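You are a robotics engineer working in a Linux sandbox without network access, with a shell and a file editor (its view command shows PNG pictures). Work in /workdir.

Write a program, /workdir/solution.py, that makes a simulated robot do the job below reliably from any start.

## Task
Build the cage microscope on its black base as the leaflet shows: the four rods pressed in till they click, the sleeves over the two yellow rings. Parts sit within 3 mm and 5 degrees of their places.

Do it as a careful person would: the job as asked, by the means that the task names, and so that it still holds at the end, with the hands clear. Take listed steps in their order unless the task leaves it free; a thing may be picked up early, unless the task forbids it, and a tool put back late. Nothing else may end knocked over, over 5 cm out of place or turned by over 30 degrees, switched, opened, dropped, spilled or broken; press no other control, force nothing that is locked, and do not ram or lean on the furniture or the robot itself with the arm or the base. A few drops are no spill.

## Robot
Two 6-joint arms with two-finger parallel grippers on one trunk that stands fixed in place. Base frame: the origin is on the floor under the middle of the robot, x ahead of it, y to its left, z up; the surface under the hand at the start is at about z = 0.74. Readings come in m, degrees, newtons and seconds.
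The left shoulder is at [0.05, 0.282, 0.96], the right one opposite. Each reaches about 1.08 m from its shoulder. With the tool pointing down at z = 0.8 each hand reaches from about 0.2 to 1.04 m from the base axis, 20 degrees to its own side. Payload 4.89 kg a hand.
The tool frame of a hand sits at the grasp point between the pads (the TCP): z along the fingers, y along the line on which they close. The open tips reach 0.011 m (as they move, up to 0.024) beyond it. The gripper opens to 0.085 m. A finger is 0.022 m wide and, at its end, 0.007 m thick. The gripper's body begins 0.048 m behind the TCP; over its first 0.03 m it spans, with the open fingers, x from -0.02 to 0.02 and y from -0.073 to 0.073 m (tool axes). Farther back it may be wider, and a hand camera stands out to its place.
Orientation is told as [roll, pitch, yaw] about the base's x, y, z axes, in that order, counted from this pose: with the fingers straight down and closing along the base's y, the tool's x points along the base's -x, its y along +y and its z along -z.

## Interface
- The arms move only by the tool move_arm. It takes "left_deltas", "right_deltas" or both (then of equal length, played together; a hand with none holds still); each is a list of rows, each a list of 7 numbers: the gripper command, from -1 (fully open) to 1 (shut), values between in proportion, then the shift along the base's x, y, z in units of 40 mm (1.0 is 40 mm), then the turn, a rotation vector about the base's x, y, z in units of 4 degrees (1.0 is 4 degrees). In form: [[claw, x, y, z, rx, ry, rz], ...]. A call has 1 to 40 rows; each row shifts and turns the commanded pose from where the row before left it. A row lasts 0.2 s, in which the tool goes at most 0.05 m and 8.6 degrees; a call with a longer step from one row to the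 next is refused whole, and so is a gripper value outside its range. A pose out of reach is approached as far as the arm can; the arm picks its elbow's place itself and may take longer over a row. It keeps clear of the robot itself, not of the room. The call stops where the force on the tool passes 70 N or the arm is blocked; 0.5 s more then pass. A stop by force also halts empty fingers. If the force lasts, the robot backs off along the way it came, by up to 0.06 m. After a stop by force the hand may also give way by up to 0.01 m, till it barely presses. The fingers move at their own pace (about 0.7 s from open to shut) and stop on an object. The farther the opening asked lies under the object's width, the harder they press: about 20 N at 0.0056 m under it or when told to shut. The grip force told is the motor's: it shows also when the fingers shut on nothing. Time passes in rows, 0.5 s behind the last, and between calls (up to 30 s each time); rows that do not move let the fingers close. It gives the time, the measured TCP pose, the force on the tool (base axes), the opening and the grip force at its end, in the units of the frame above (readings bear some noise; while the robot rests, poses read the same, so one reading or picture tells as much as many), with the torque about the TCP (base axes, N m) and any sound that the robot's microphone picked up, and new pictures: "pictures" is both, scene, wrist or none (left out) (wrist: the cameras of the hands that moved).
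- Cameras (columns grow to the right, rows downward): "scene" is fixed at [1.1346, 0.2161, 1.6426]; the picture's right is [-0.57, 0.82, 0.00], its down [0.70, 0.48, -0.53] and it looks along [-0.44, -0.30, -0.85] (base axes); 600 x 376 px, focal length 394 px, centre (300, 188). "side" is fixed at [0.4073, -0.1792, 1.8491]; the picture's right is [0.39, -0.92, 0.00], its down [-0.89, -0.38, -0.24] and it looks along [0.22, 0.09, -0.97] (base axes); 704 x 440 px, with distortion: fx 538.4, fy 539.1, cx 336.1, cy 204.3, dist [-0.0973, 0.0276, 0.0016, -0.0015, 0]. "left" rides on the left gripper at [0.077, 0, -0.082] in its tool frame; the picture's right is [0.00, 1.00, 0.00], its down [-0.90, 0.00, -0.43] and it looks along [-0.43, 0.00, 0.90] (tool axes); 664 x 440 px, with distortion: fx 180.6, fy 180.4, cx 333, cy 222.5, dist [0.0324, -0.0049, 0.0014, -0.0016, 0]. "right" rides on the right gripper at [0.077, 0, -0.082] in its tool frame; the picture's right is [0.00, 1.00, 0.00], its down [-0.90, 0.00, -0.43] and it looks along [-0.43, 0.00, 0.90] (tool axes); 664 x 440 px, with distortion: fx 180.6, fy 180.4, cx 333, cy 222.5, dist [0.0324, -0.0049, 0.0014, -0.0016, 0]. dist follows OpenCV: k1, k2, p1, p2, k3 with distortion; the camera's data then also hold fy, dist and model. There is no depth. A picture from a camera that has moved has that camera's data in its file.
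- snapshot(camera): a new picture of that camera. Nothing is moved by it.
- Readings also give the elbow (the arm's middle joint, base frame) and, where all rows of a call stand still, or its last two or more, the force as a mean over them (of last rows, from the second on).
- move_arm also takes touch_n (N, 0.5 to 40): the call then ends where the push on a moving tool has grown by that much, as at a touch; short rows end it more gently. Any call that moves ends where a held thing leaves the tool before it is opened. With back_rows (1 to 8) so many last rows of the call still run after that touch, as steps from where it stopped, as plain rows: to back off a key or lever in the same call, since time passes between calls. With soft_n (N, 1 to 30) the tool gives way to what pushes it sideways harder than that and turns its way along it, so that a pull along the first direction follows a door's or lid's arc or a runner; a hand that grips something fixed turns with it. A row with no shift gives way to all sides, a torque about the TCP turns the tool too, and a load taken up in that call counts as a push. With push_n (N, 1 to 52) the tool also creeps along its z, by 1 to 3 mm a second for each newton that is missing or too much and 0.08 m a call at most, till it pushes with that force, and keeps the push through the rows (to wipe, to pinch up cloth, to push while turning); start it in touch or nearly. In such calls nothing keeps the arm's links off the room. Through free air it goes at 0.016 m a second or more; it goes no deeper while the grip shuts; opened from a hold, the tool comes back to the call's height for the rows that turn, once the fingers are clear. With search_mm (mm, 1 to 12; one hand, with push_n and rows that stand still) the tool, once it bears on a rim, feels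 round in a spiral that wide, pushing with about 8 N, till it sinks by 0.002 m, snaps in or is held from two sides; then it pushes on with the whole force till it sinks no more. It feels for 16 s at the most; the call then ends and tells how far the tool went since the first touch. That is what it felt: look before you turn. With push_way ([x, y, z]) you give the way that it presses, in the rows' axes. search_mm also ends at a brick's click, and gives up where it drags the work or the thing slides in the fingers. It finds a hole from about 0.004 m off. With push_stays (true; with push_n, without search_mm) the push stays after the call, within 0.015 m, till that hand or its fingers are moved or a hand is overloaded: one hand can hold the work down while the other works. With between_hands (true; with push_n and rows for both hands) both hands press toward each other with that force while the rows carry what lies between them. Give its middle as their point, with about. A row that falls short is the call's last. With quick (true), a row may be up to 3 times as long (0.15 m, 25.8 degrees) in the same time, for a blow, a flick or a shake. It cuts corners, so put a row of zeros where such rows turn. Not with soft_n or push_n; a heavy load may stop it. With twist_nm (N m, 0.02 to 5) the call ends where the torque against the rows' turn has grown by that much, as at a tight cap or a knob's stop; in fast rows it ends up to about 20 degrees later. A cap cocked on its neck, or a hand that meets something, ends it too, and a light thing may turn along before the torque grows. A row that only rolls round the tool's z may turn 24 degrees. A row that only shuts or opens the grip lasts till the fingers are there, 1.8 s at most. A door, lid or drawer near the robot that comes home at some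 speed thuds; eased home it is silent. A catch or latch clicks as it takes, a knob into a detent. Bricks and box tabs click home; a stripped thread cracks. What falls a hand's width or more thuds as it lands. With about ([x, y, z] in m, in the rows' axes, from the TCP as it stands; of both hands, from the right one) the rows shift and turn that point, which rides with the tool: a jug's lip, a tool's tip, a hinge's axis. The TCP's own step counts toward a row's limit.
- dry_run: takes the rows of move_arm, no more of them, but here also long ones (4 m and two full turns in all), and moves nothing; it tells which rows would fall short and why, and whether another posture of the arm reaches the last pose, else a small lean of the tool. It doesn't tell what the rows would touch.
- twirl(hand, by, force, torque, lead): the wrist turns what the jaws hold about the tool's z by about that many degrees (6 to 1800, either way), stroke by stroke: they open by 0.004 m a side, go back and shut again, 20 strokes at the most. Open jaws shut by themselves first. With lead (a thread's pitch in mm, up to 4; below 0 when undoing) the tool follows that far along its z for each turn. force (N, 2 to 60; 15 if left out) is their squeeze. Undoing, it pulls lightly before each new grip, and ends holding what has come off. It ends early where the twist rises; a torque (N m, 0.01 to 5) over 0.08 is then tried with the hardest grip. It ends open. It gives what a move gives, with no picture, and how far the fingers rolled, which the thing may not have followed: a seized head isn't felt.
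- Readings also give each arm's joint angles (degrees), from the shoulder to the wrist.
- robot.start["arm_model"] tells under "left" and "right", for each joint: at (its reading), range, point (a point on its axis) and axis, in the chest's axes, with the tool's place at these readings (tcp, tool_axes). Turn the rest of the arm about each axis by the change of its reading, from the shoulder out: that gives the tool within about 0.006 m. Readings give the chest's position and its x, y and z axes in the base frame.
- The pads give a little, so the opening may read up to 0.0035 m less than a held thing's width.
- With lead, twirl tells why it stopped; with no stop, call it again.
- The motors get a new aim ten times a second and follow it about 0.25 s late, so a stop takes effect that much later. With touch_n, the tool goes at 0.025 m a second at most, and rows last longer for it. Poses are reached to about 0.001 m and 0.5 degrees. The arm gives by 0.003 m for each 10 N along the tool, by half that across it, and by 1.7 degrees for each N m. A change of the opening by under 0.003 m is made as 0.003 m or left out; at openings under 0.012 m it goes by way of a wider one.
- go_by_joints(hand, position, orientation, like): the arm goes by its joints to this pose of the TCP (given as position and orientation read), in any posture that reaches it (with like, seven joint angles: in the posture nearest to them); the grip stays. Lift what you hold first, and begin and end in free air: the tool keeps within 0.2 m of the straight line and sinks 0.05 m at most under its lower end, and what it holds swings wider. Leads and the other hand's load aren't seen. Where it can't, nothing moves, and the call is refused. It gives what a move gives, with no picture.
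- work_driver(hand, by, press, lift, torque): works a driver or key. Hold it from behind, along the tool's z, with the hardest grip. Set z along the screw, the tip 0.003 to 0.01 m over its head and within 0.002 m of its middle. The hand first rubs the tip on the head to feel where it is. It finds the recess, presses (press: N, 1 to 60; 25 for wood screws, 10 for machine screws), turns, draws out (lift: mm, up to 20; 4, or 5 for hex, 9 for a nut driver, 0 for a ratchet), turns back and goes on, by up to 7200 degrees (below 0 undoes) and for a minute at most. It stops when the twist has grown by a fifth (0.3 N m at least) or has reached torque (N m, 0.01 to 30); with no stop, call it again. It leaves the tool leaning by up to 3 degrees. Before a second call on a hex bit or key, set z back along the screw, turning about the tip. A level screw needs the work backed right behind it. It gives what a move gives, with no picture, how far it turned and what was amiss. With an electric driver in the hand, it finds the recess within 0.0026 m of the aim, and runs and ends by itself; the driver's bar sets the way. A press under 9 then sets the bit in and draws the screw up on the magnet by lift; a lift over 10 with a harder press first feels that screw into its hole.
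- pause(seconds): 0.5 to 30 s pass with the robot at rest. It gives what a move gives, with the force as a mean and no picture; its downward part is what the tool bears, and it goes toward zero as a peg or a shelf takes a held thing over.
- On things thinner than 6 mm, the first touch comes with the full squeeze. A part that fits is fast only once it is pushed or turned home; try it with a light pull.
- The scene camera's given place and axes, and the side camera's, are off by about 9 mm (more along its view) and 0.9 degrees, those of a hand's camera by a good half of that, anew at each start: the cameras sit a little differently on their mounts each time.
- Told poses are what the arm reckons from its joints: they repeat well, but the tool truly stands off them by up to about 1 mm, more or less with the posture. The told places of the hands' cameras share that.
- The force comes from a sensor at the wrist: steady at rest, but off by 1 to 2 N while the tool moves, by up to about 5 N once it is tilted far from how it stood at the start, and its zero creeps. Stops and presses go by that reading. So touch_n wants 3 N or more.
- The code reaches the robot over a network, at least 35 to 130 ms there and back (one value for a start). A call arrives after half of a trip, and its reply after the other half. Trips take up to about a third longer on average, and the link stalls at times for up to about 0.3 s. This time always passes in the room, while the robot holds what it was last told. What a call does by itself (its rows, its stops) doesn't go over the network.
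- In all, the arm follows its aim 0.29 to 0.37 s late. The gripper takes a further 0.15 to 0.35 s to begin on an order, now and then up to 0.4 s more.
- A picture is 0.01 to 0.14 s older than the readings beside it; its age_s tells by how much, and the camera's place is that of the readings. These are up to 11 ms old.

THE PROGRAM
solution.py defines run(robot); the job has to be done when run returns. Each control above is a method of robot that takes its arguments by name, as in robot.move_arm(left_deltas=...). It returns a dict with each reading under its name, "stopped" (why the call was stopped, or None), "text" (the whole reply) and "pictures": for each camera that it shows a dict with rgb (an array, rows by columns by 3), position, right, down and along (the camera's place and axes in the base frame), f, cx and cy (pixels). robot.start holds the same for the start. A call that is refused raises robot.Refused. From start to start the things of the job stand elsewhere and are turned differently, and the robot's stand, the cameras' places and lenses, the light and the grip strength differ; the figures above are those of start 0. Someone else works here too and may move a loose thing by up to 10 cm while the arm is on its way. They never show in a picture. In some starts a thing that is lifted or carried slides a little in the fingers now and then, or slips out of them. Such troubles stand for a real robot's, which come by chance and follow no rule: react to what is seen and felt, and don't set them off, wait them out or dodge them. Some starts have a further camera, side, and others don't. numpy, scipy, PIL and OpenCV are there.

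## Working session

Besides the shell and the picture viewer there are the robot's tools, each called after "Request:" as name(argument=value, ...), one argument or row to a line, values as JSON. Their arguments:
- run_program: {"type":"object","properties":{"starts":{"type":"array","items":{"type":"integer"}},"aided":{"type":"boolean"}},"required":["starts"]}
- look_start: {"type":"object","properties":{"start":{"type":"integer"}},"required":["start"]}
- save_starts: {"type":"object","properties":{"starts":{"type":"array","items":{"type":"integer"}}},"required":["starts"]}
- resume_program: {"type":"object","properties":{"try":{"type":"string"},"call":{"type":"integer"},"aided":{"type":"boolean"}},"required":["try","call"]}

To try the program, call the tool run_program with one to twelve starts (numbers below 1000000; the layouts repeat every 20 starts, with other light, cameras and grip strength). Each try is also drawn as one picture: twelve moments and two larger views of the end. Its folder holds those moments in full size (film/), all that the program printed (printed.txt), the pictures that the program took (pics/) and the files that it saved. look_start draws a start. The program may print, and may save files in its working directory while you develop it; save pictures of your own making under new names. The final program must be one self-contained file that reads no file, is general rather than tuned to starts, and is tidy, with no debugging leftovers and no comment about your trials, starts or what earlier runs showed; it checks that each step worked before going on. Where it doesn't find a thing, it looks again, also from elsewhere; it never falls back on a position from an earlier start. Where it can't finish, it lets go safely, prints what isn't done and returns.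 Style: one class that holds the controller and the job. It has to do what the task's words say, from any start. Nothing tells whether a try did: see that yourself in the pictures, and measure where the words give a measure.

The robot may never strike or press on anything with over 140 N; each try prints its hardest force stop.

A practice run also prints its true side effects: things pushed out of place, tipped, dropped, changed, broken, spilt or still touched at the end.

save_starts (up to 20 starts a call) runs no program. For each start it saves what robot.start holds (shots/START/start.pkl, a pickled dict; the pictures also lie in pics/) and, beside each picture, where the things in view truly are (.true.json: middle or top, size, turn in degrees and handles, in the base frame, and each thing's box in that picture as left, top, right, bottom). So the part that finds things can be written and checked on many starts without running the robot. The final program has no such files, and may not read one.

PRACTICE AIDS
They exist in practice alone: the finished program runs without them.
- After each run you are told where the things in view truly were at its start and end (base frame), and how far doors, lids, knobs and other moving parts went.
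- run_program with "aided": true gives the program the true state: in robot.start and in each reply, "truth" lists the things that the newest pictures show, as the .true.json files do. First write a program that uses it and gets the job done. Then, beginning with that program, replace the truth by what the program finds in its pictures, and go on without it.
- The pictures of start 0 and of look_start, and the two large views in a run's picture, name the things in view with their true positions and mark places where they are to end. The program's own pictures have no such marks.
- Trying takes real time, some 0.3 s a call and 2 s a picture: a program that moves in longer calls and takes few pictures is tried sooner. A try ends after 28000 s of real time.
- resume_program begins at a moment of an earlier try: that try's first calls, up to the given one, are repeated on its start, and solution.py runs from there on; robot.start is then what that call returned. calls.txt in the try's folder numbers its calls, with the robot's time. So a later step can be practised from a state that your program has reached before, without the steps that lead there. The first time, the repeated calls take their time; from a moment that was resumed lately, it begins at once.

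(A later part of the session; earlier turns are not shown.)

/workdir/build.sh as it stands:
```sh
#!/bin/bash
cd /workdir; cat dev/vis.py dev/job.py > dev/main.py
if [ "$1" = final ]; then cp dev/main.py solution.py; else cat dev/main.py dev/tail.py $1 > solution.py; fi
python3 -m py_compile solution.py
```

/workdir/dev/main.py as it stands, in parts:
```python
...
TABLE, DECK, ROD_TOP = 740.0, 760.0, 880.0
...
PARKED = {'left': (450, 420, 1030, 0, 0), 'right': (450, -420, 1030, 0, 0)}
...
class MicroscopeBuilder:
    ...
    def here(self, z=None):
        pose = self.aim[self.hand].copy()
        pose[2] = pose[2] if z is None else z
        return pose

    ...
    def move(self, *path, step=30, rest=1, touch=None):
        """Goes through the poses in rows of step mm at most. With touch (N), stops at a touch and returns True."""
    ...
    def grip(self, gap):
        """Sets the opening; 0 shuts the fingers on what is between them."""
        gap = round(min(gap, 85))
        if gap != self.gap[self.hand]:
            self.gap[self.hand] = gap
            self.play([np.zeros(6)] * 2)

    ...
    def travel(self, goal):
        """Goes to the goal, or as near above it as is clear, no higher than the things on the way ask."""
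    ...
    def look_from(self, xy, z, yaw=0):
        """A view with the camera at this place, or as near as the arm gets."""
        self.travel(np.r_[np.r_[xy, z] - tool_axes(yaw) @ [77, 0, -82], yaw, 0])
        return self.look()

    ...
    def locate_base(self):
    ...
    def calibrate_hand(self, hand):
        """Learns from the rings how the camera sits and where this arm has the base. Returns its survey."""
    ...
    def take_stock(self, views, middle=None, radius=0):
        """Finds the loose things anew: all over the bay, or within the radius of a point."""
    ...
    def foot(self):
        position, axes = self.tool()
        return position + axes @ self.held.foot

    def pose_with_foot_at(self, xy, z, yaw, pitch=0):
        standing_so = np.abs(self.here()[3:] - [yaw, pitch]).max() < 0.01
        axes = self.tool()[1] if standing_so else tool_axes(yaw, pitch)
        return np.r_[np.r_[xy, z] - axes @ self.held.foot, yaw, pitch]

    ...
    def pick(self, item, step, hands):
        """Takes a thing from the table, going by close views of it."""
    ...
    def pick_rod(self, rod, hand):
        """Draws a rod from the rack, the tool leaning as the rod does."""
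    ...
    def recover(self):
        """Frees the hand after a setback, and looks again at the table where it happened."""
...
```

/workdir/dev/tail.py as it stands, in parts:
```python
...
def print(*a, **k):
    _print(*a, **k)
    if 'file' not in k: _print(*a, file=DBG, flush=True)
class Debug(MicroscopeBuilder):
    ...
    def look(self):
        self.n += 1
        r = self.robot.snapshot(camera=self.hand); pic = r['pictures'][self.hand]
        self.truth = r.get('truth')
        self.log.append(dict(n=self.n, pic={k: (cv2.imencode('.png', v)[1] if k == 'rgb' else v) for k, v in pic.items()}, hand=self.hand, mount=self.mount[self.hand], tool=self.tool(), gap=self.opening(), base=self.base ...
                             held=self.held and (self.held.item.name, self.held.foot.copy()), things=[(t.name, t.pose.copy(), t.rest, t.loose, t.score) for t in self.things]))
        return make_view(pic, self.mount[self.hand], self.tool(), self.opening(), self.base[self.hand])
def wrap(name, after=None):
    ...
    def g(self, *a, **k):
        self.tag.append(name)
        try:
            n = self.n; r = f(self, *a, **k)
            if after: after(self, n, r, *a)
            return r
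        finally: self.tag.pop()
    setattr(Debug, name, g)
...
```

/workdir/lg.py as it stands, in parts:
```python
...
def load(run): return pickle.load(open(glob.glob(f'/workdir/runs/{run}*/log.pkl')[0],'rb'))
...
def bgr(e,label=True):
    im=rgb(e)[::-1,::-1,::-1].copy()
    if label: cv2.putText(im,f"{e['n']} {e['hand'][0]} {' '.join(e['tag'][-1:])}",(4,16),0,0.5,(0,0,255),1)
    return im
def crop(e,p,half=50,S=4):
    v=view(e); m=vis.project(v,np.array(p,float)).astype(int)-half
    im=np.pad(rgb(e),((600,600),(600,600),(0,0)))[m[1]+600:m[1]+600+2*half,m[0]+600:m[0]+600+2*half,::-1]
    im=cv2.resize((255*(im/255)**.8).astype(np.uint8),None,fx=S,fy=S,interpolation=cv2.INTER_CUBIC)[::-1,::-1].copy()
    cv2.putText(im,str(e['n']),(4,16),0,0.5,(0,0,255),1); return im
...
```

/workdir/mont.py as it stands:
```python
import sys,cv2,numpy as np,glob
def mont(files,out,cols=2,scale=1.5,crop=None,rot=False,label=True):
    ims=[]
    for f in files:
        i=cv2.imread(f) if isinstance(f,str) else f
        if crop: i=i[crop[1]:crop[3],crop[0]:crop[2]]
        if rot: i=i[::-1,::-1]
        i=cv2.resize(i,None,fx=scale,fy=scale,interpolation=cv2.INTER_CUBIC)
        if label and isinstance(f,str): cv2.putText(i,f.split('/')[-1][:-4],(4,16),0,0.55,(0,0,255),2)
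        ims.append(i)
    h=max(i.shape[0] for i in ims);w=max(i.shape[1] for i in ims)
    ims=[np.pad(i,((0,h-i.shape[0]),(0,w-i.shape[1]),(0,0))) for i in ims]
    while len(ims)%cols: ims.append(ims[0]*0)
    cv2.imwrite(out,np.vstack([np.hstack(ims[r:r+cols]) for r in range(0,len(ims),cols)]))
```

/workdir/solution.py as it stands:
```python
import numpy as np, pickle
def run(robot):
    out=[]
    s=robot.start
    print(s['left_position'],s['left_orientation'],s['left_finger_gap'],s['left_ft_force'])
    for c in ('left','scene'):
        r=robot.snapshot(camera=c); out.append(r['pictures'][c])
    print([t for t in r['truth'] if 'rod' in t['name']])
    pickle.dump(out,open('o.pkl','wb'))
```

View /workdir/v/a.png

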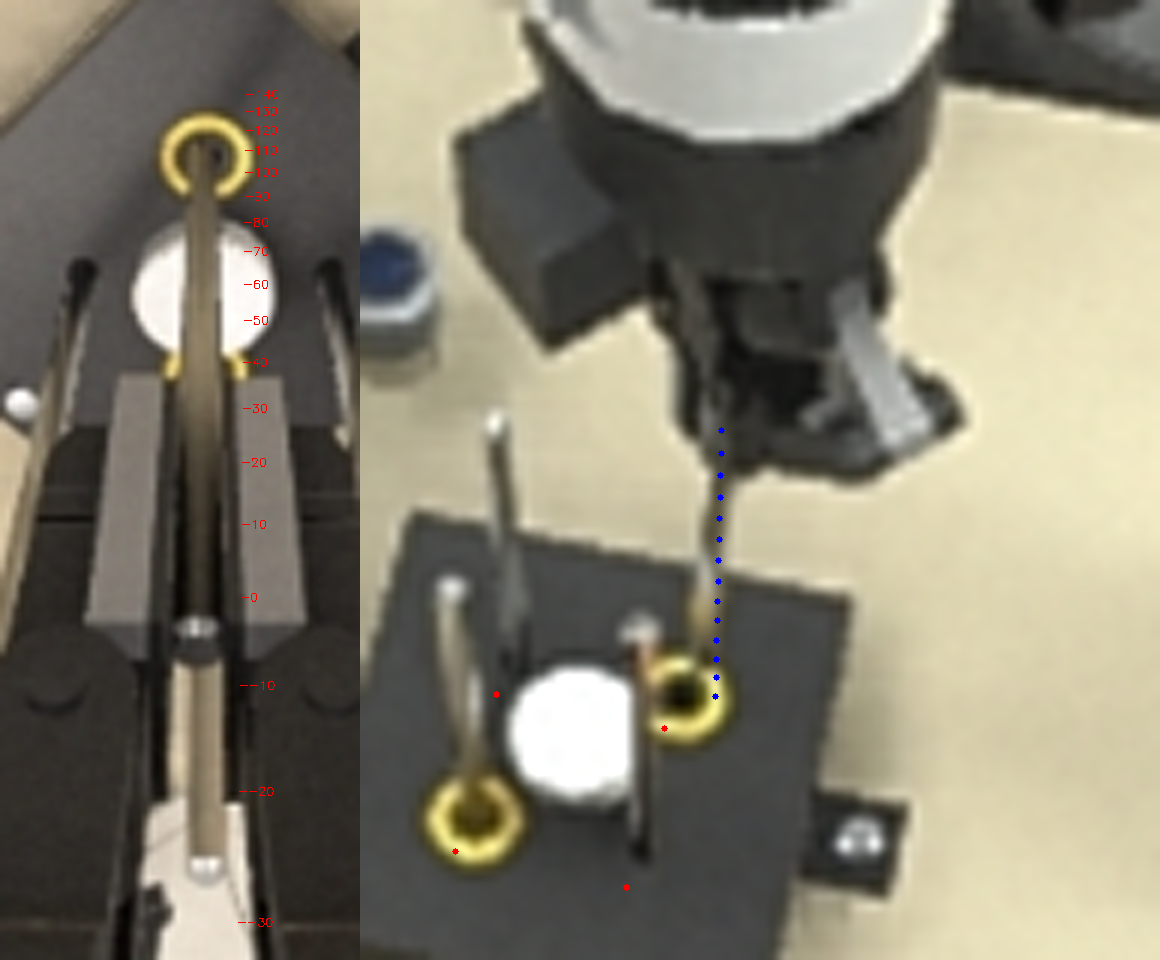

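```bash
cd /workdir && cat > dev/x_drop.py <<'E'

class Dropper(Debug):
    def build(self):
        rng = np.random.default_rng(int(abs(self.state['left_position'][0]) * 1e5))
        self.locate_base()
        self.take_stock(self.calibrate_hand('right') + self.calibrate_hand('left'))
        pre = {615: 0, 665: 0, 715: 9, 765: 4}[int(round((self.base['right'][0] - 15) / 50) * 50 + 15)]
        TN = {'lamp':'lamp puck','diffuser':'opal diffuser','short sleeve':'short cage sleeve','long sleeve':'long cage sleeve','green plate':'green cage plate','red plate':'red cage plate','blue plate':'blue cage plate','cell':'specimen cell','objective':'cage objective','draw tube':'draw tube','eyepiece':'cage eyepiece','cover':'eyepiece cover'}
        for k in range(pre):
            step = self.todo[0]
            for attempt in range(3):
                try: (self.fit_rod if step.name == 'rod' else self.fit_part)(step); break
                except RuntimeError as e: print(e); self.recover()
            self.todo.pop(0)
        for step in list(self.todo):
            try:
                items = [t for t in self.things if t.name == step.name and t.loose and t.rest == 'upright']
                if not items: continue
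                item = items[0]
                if step.name == 'rod': self.pick_rod(item, 'left')
                else: self.pick(item, step, list(PARKED))
                B = self.base[self.hand]
                if rng.random() < 0.35: xy = B[:2] + rng.uniform(-40, 40, 2) - [15, 0]; pitch = rng.choice([0, 0, 40]) 
                else: xy = B[:2] + [rng.uniform(-90, 40), rng.uniform(70, 220) * (1 if self.hand == 'left' else -1)]; pitch = rng.choice([40, 55, 65])
                if step.name == 'rod': pitch = rng.choice([0, 10])
                self.travel(self.pose_with_foot_at(xy, TABLE + 70, 0, pitch))
                before = self.robot.snapshot(camera=self.hand)['truth']; at = self.foot()
                self.held = None; self.grip(85); self.robot.pause(seconds=2)
                self.tag = ['drop', step.name]
                self.move(self.here(max(self.here()[2], 930)))
                for offset in ((-70, -70), (-70, 70), (30, 0)): self.look_from(at[:2] + offset, 985)
                p = at
                if step.name != 'rod':
                    now = [t for t in self.truth if t['name'] == TN[step.name]]
                    old = [t['centre'] for t in before if t['name'] == TN[step.name]]
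                    now = sorted(now, key=lambda t: -min([np.linalg.norm(np.subtract(t['centre'], o)) for o in old] or [0]))
                    if not now: print('lost', step.name); continue
                    p = np.array(now[0]['centre']) * 1e3
                    print('dropped', step.name, 'from', at.round(), 'pitch', pitch, 'to', (p - [*at[:2], 0]).round(), 'tilt', now[0]['tilt'])
                    if p[2] < 700: continue
                self.tag = ['close', step.name, p]
                for yaw in (-80, 0, 80):
                    self.travel(np.r_[p[:2], p[2] + 60, yaw, 0]); self.look()
                self.tag = []
            except (RuntimeError, self.robot.Refused) as e:
                print(step.name, e); self.held = None; self.grip(85); self.move(self.here(950)); self.move(np.r_[self.here()[:3], 0, 0])
        self.todo = []
Debug = Dropper
E
sed -i 's/        self.tag.append(name)/        tag = self.tag; tag.append(name)/; s/finally: self.tag.pop()/finally: tag.pop()/' dev/tail.py; ./build.sh dev/x_drop.py
```

```text
(no output)
```

Request:
run_program(
  starts=[21,28,37,34],
  aided=true,
)

```text
start 21: the program ran to its end; ended at 927 s after 492 calls; force stops 0; side effects: cm lamp on the floor; picture: runs/022_start21/film.png
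truly, at the start (base frame, m): lamp puck middle [0.575, -0.411, 0.753], turned 133.0 degrees; opal diffuser middle [0.5, -0.347, 0.745], turned 0.0 degrees; short cage sleeve middle [0.622, -0.01, 0.752], turned 104.0 degrees; short cage sleeve middle [0.543, 0.078, 0.752], turned -165.0 degrees; green cage plate middle [0.519, -0.073, 0.745], turned -176.0 degrees; short cage sleeve middle [0.57, -0.238, 0.752], turned 150.0 degrees; short cage sleeve middle [0.572, 0.22, 0.752], turned 129.0 degrees; red cage plate middle [0.685, 0.218, 0.745], turned -86.0 degrees; long cage sleeve middle [0.614, -0.087, 0.757], turned 116.0 degrees; long cage sleeve middle [0.603, 0.072, 0.757], turned -122.0 degrees; blue cage plate middle [0.684, 0.048, 0.745], turned 32.0 degrees; specimen cell middle [0.531, -0.285, 0.747], turned 135.0 degrees; cage objective middle [0.676, -0.053, 0.756], turned -145.0 degrees; draw tube middle [0.57, -0.153, 0.767], turned -30.0 degrees; cage eyepiece middle [0.492, -0.139, 0.76], turned -85.0 degrees; eyepiece cover middle [0.66, -0.542, 0.746], turned -30.0 degrees
truly, at the end (base frame, m): lamp puck middle [0.544, 0.285, 0.012], turned 120.0 degrees; opal diffuser middle [0.777, -0.344, 0.745], turned 123.0 degrees; short cage sleeve middle [0.83, 0.133, 0.75], turned 102.0 degrees; short cage sleeve middle [0.538, 0.08, 0.752], turned -164.0 degrees; green cage plate middle [0.656, 0.062, 0.755], turned 166.0 degrees; short cage sleeve middle [0.736, -0.252, 0.747], turned 98.0 degrees; short cage sleeve middle [0.674, -0.162, 0.772], turned 114.0 degrees; red cage plate middle [0.556, -0.096, 0.745], turned -25.0 degrees; long cage sleeve middle [0.537, 0.033, 0.747], turned -154.0 degrees; long cage sleeve middle [0.564, 0.07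, 0.747], turned -90.0 degrees; blue cage plate middle [0.684, 0.048, 0.745], turned 32.0 degrees; specimen cell middle [0.652, -0.163, 0.767], turned 122.0 degrees; cage objective middle [0.669, 0.0, 0.752], turned -155.0 degrees; draw tube middle [0.522, -0.2, 0.767], turned -40.0 degrees; cage eyepiece middle [0.637, -0.028, 0.755], turned -22.0 degrees; eyepiece cover middle [0.538, -0.32, 0.746], turned -41.0 degrees
dropped lamp from [ 640. -171.  810.] pitch 0 to [-13.  24. 772.] tilt 90
dropped diffuser from [ 657. -338.  907.] pitch 65 to [120.  -6. 745.] tilt 180
dropped short sleeve from [ 671. -162.  810.] pitch 0 to [  3.  -0. 772.] tilt 0
dropped short sleeve from [593.  68. 985.] pitch 55 to [237.  65. 750.] tilt 91
dropped green plate from [609.  62. 954.] pitch 55 to [ 48.  -1. 755.] tilt 164
dropped cell from [ 648. -159.  810.] pitch 0 to [  4.  -3. 767.] tilt 0
dropped short sleeve from [ 653. -262.  811.] pitch 40 to [ 83.  10. 747.] tilt 90
short sleeve the short sleeve is not where it was
dropped red plate from [618. -43. 906.] pitch 40 to [-62. -53. 745.] tilt 0
dropped objective from [627.  -6. 874.] pitch 40 to [ 44.  -1. 752.] tilt 79
dropped long sleeve from [530.  10. 973.] pitch 65 to [  7.  23. 747.] tilt 90
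long sleeve the long sleeve is not where it was
blue plate something is in the way to the blue plate
draw tube the draw tube is not where it was
dropped eyepiece from [ 640. -147.  810.] pitch 0 to [ -3. 119. 755.] tilt 90
dropped cover from [ 589. -314.  820.] pitch 55 to [-51.  -6. 746.] tilt 0
The microscope is built.
cpu 45

start 28: the program ran to its end; ended at 991 s after 497 calls; force stops 0; side effects: cm head plate on the floor; picture: runs/022_start28/film.png
truly, at the start (base frame, m): lamp puck middle [0.752, -0.258, 0.753], turned 56.0 degrees; opal diffuser middle [0.644, -0.369, 0.745], turned -128.0 degrees; short cage sleeve middle [0.547, 0.047, 0.752], turned 152.0 degrees; short cage sleeve middle [0.616, -0.016, 0.752], turned -175.0 degrees; green cage plate middle [0.802, 0.099, 0.745], turned -14.0 degrees; short cage sleeve middle [0.615, -0.085, 0.752], turned 154.0 degrees; short cage sleeve middle [0.824, 0.248, 0.752], turned 29.0 degrees; red cage plate middle [0.603, 0.169, 0.745], turned 112.0 degrees; long cage sleeve middle [0.813, 0.325, 0.757], turned -175.0 degrees; long cage sleeve middle [0.652, -0.062, 0.757], turned 177.0 degrees; blue cage plate middle [0.744, 0.418, 0.745], turned -5.0 degrees; specimen cell middle [0.566, -0.089, 0.747], turned 54.0 degrees; cage objective middle [0.601, -0.157, 0.756], turned -86.0 degrees; draw tube middle [0.595, 0.069, 0.767], turned 90.0 degrees; cage eyepiece middle [0.538, -0.162, 0.76], turned -172.0 degrees; eyepiece cover middle [0.674, 0.081, 0.746], turned 107.0 degrees
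truly, at the end (base frame, m): lamp puck middle [0.715, -0.02, 0.758], turned 56.0 degrees; opal diffuser middle [0.715, -0.02, 0.768], turned -128.0 degrees; short cage sleeve middle [0.819, 0.162, 0.747], turned 103.0 degrees; short cage sleeve middle [0.735, -0.041, 0.772], turned -168.0 degrees; green cage plate middle [0.715, -0.02, 0.79], turned 90.0 degrees; short cage sleeve middle [0.695, 0.0, 0.772], turned 102.0 degrees; short cage sleeve middle [0.593, -0.021, 0.747], turned 70.0 degrees; red cage plate middle [0.54, 0.142, 0.745], turned -135.0 degrees; long cage sleeve middle [0.621, 0.158, 0.747], turned 130.0 degrees; long cage sleeve middle [0.591, 0.105, 0.747], turned 120.0 degrees; blue cage plate middle [0.01, 0.264, 0.005], turned -162.0 degrees; specimen cell middle [0.635, -0.088, 0.747], turned 34.0 degrees; cage objective middle [0.733, -0.167, 0.752], turned -78.0 degrees; draw tube middle [0.522, 0.082, 0.755], turned 83.0 degrees; cage eyepiece middle [0.836, -0.285, 0.755], turned -166.0 degrees; eyepiece cover middle [0.681, 0.101, 0.746], turned 105.0 degrees
stopped in row 4 (left hand): the held thing left the tool; the commanded pose is now the measured one
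dropped cell from [ 623. -205.  930.] pitch 65 to [ 12. 117. 747.] tilt 0
dropped short sleeve from [629. 120. 908.] pitch 55 to [190.  42. 747.] tilt 90
dropped short sleeve from [684. -58. 892.] pitch 0 to [-91.  37. 747.] tilt 90
dropped red plate from [665.  43. 910.] pitch 40 to [-103.  116.  767.] tilt 90
dropped objective from [ 711. -170.  812.] pitch 40 to [ 22.   3. 752.] tilt 79
dropped long sleeve from [ 579.  142. 1012.] pitch 65 to [ 45.  12. 747.] tilt 90
dropped long sleeve from [616. 130. 947.] pitch 55 to [-25. -25. 747.] tilt 90
dropped blue plate from [651. 162. 934.] pitch 55 to [-641.  102.    5.] tilt 180
draw tube the draw tube is not where it was
dropped eyepiece from [ 680. -220.  813.] pitch 40 to [156. -65. 755.] tilt 90
cover the cover is not where it was
The microscope is built.
cpu 46

start 37: the program ran to its end; ended at 912 s after 493 calls; force stops 0; side effects: cm stage plate on the floor; cm specimen on the floor; picture: runs/022_start37/film.png
truly, at the start (base frame, m): lamp puck middle [0.628, -0.144, 0.753], turned 62.0 degrees; opal diffuser middle [0.622, -0.082, 0.745], turned 106.0 degrees; short cage sleeve middle [0.683, 0.062, 0.752], turned 25.0 degrees; short cage sleeve middle [0.847, -0.045, 0.752], turned 95.0 degrees; green cage plate middle [0.644, 0.192, 0.745], turned 147.0 degrees; short cage sleeve middle [0.624, 0.261, 0.752], turned -89.0 degrees; short cage sleeve middle [0.668, -0.014, 0.752], turned -156.0 degrees; red cage plate middle [0.803, 0.172, 0.745], turned -80.0 degrees; long cage sleeve middle [0.789, 0.378, 0.757], turned -178.0 degrees; long cage sleeve middle [0.584, 0.0, 0.757], turned -169.0 degrees; blue cage plate middle [0.831, 0.088, 0.745], turned 27.0 degrees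; specimen cell middle [0.782, -0.364, 0.747], turned -139.0 degrees; cage objective middle [0.604, -0.244, 0.756], turned 30.0 degrees; draw tube middle [0.656, -0.222, 0.767], turned -99.0 degrees; cage eyepiece middle [0.693, -0.127, 0.76], turned -141.0 degrees; eyepiece cover middle [0.817, -0.134, 0.746], turned -9.0 degrees
truly, at the end (base frame, m): lamp puck middle [0.765, -0.02, 0.758], turned 62.0 degrees; opal diffuser middle [0.766, -0.02, 0.772], turned 116.0 degrees; short cage sleeve middle [0.782, 0.124, 0.747], turned -110.0 degrees; short cage sleeve middle [0.735, -0.129, 0.747], turned -116.0 degrees; green cage plate middle [0.488, 0.159, 0.005], turned 60.0 degrees; short cage sleeve middle [0.806, 0.171, 0.752], turned -91.0 degrees; short cage sleeve middle [0.73, 0.206, 0.747], turned 153.0 degrees; red cage plate middle [0.669, 0.183, 0.745], turned -174.0 degrees; long cage sleeve middle [0.789, 0.378, 0.757], turned -178.0 degrees; long cage sleeve middle [0.86, 0.001, 0.747], turned -169.0 degrees; blue cage plate middle [0.832, 0.088, 0.745], turned 26.0 degrees; specimen cell middle [1.612, 1.83, 0.014], turned -121.0 degrees; cage objective middle [0.748, 0.013, 0.776], turned 42.0 degrees; draw tube middle [0.613, -0.229, 0.755], turned 53.0 degrees; cage eyepiece middle [0.73, -0.224, 0.771], turned -132.0 degrees; eyepiece cover middle [0.675, -0.188, 0.746], turned -103.0 degrees
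dropped short sleeve from [764.  19. 881.] pitch 0 to [ 18. 105. 747.] tilt 90
dropped short sleeve from [652. 211. 944.] pitch 55 to [ 78.  -5. 747.] tilt 90
dropped green plate from [646. 126. 894.] pitch 55 to [-158.   33.    5.] tilt 180
dropped cell from [ 611. -152.  879.] pitch 65 to [1001. 1982.   14.] tilt 90
dropped short sleeve from [783. -45. 895.] pitch 0 to [-48. -84. 747.] tilt 90
dropped short sleeve from [ 611.  220. 1018.] pitch 65 to [195. -49. 752.] tilt 180
dropped red plate from [690. 173. 823.] pitch 40 to [-21.  10. 745.] tilt 180
dropped objective from [748.  12. 810.] pitch 0 to [  0.   1. 776.] tilt 0
dropped long sleeve from [783. -17. 892.] pitch 0 to [ 77.  18. 747.] tilt 90
blue plate stopped in row 3 (left hand): the held thing left the tool; the commanded pose is now the measured one
dropped draw tube from [ 650. -220.  814.] pitch 55 to [ -3.  36. 755.] tilt 90
dropped eyepiece from [ 627. -242.  816.] pitch 65 to [103.  18. 771.] tilt 59
dropped cover from [ 629. -179.  886.] pitch 65 to [ 46.  -9. 746.] tilt 180
The microscope is built.
cpu 45

start 34: the program ran to its end; ended at 822 s after 447 calls; force stops 0; side effects: none; picture: runs/022_start34/film.png
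truly, at the start (base frame, m): lamp puck middle [0.765, -0.319, 0.753], turned -73.0 degrees; opal diffuser middle [0.503, -0.297, 0.745], turned -7.0 degrees; short cage sleeve middle [0.701, 0.323, 0.752], turned -22.0 degrees; short cage sleeve middle [0.745, 0.092, 0.752], turned 13.0 degrees; green cage plate middle [0.53, 0.119, 0.745], turned 46.0 degrees; short cage sleeve middle [0.569, 0.23, 0.752], turned 153.0 degrees; short cage sleeve middle [0.501, -0.143, 0.752], turned -9.0 degrees; red cage plate middle [0.725, 0.166, 0.745], turned -83.0 degrees; long cage sleeve middle [0.515, 0.227, 0.757], turned 176.0 degrees; long cage sleeve middle [0.654, 0.368, 0.757], turned 60.0 degrees; blue cage plate middle [0.647, 0.127, 0.745], turned -10.0 degrees; specimen cell middle [0.72, -0.125, 0.747], turned 115.0 degrees; cage objective middle [0.692, -0.329, 0.756], turned -75.0 degrees; draw tube middle [0.728, 0.054, 0.755], turned 107.0 degrees; cage eyepiece middle [0.563, -0.098, 0.76], turned -113.0 degrees; eyepiece cover middle [0.574, 0.04, 0.746], turned 21.0 degrees
truly, at the end (base frame, m): lamp puck middle [0.673, -0.301, 0.752], turned -177.0 degrees; opal diffuser middle [0.705, -0.212, 0.745], turned -114.0 degrees; short cage sleeve middle [0.701, 0.323, 0.752], turned -22.0 degrees; short cage sleeve middle [0.753, 0.119, 0.752], turned 28.0 degrees; green cage plate middle [0.533, 0.277, 0.767], turned -49.0 degrees; short cage sleeve middle [0.542, 0.239, 0.752], turned 166.0 degrees; short cage sleeve middle [0.501, -0.143, 0.752], turned -9.0 degrees; red cage plate middle [0.714, 0.221, 0.745], turned -84.0 degrees; long cage sleeve middle [0.857, 0.287, 0.75], turned 115.0 degrees; long cage sleeve middle [0.628, 0.243, 0.747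], turned 88.0 degrees; blue cage plate middle [0.579, 0.105, 0.745], turned 167.0 degrees; specimen cell middle [0.575, -0.074, 0.747], turned -10.0 degrees; cage objective middle [0.589, 0.222, 0.752], turned -50.0 degrees; draw tube middle [0.733, 0.066, 0.755], turned 90.0 degrees; cage eyepiece middle [0.767, -0.128, 0.755], turned -46.0 degrees; eyepiece cover middle [0.618, 0.099, 0.752], turned 18.0 degrees
dropped lamp from [ 665. -212.  814.] pitch 40 to [  9. -89. 752.] tilt 90
dropped diffuser from [684. -56. 810.] pitch 0 to [  21. -156.  745.] tilt 180
short sleeve the short sleeve is not where it was
short sleeve the short sleeve is not where it was
dropped green plate from [610. 162. 965.] pitch 65 to [-77. 115. 767.] tilt 90
dropped cell from [ 581. -174.  816.] pitch 65 to [ -6. 100. 747.] tilt 0
short sleeve the short sleeve is not where it was
short sleeve the short sleeve is not where it was
red plate the red plate is not where it was
dropped objective from [674.  10. 810.] pitch 0 to [-78.  89. 752.] tilt 79
dropped long sleeve from [625. 161. 835.] pitch 40 to [-13.  16. 747.] tilt 90
dropped long sleeve from [ 595.  180. 1001.] pitch 65 to [262. 107. 750.] tilt 90
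dropped blue plate from [588.  80. 958.] pitch 65 to [ -9.  25. 745.] tilt 180
dropped eyepiece from [ 630. -136.  816.] pitch 55 to [137.   8. 755.] tilt 90
dropped cover from [624. 102. 949.] pitch 55 to [ -6.  -3. 752.] tilt 20
The microscope is built.
cpu 56
```

```bash
cd /workdir && python3 - <<'E'
from lg import *
a=[]
want={'21':['diffuser','lamp','short sleeve','green plate','objective'],'37':['cover','eyepiece','diffuser'],'34':['diffuser','cover','lamp','green plate']}
for s,names in want.items():
    L=load('022_start'+s); seen={}
    for e in L:
        if e['tag'][:1]==['close'] and e['tag'][1] in names:
            k=(e['tag'][1],tuple(e['tag'][2])); seen.setdefault(k,[]).append(e)
    for k,es in seen.items():
        print(s,k[0],np.array(k[1]),[e['n'] for e in es])
        for e in es[:2]: a.append(crop(e,k[1],42,2.4))
mont(a,'v/a.png',7,1)
E
```

```text
21 lamp [ 627. -147.  772.] [68, 70, 72]
21 diffuser [ 777. -344.  745.] [91, 93, 95]
21 short sleeve [ 674. -162.  772.] [215, 217, 219]
21 short sleeve [830. 133. 750.] [238, 240, 243]
21 green plate [657.  61. 755.] [262, 264, 266]
21 short sleeve [ 736. -252.  747.] [309, 311, 313]
21 objective [671.  -7. 752.] [363, 365, 367]
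37 eyepiece [ 730. -224.  771.] [437, 439, 441]
37 cover [ 675. -188.  746.] [460, 462, 464]
34 lamp [ 674. -301.  752.] [68, 70, 72]
34 diffuser [ 705. -212.  745.] [92, 94, 96]
34 green plate [533. 277. 767.] [228, 230, 232]
34 cover [618.  99. 752.] [414, 416, 418]
```

View /workdir/v/a.png

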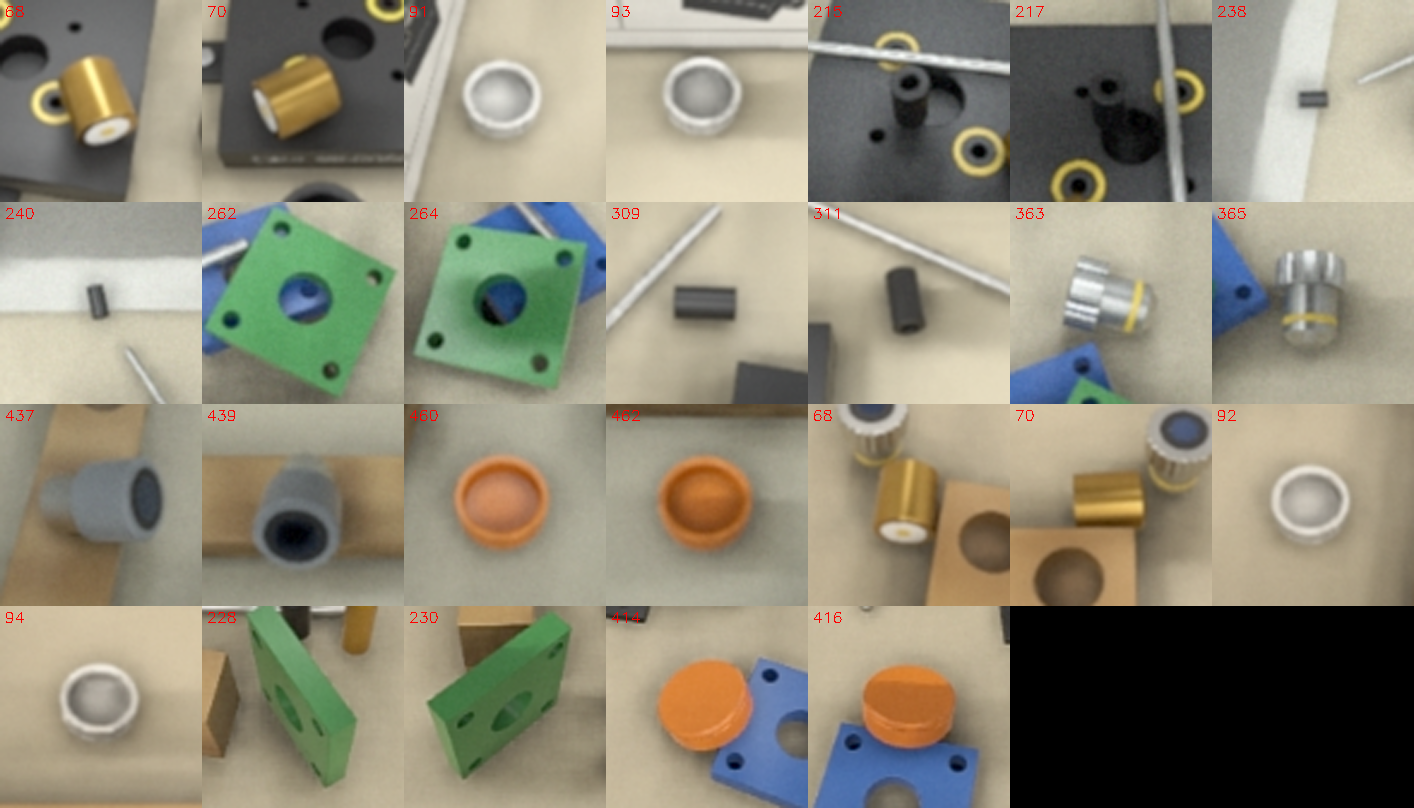

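```bash
cd /workdir && python3 - <<'E'
from lg import *
a=[]
for s in ('21','34','37'):
    L=load('022_start'+s)
    es=[e for e in L if e['tag'][:2]==['drop','rod']]
    print(s,[e['n'] for e in es])
    a+= [bgr(e)[110:400,60:600] for e in es[-3:-1]]
mont(a,'v/a.png',2,1.3)
E
```

```text
21 [111, 113, 115, 136, 138, 140, 161, 163, 165, 186, 188, 190]
34 [112, 114, 116, 137, 139, 141, 162, 164, 166, 187, 189, 191]
37 [146, 148, 150, 171, 173, 175]
```

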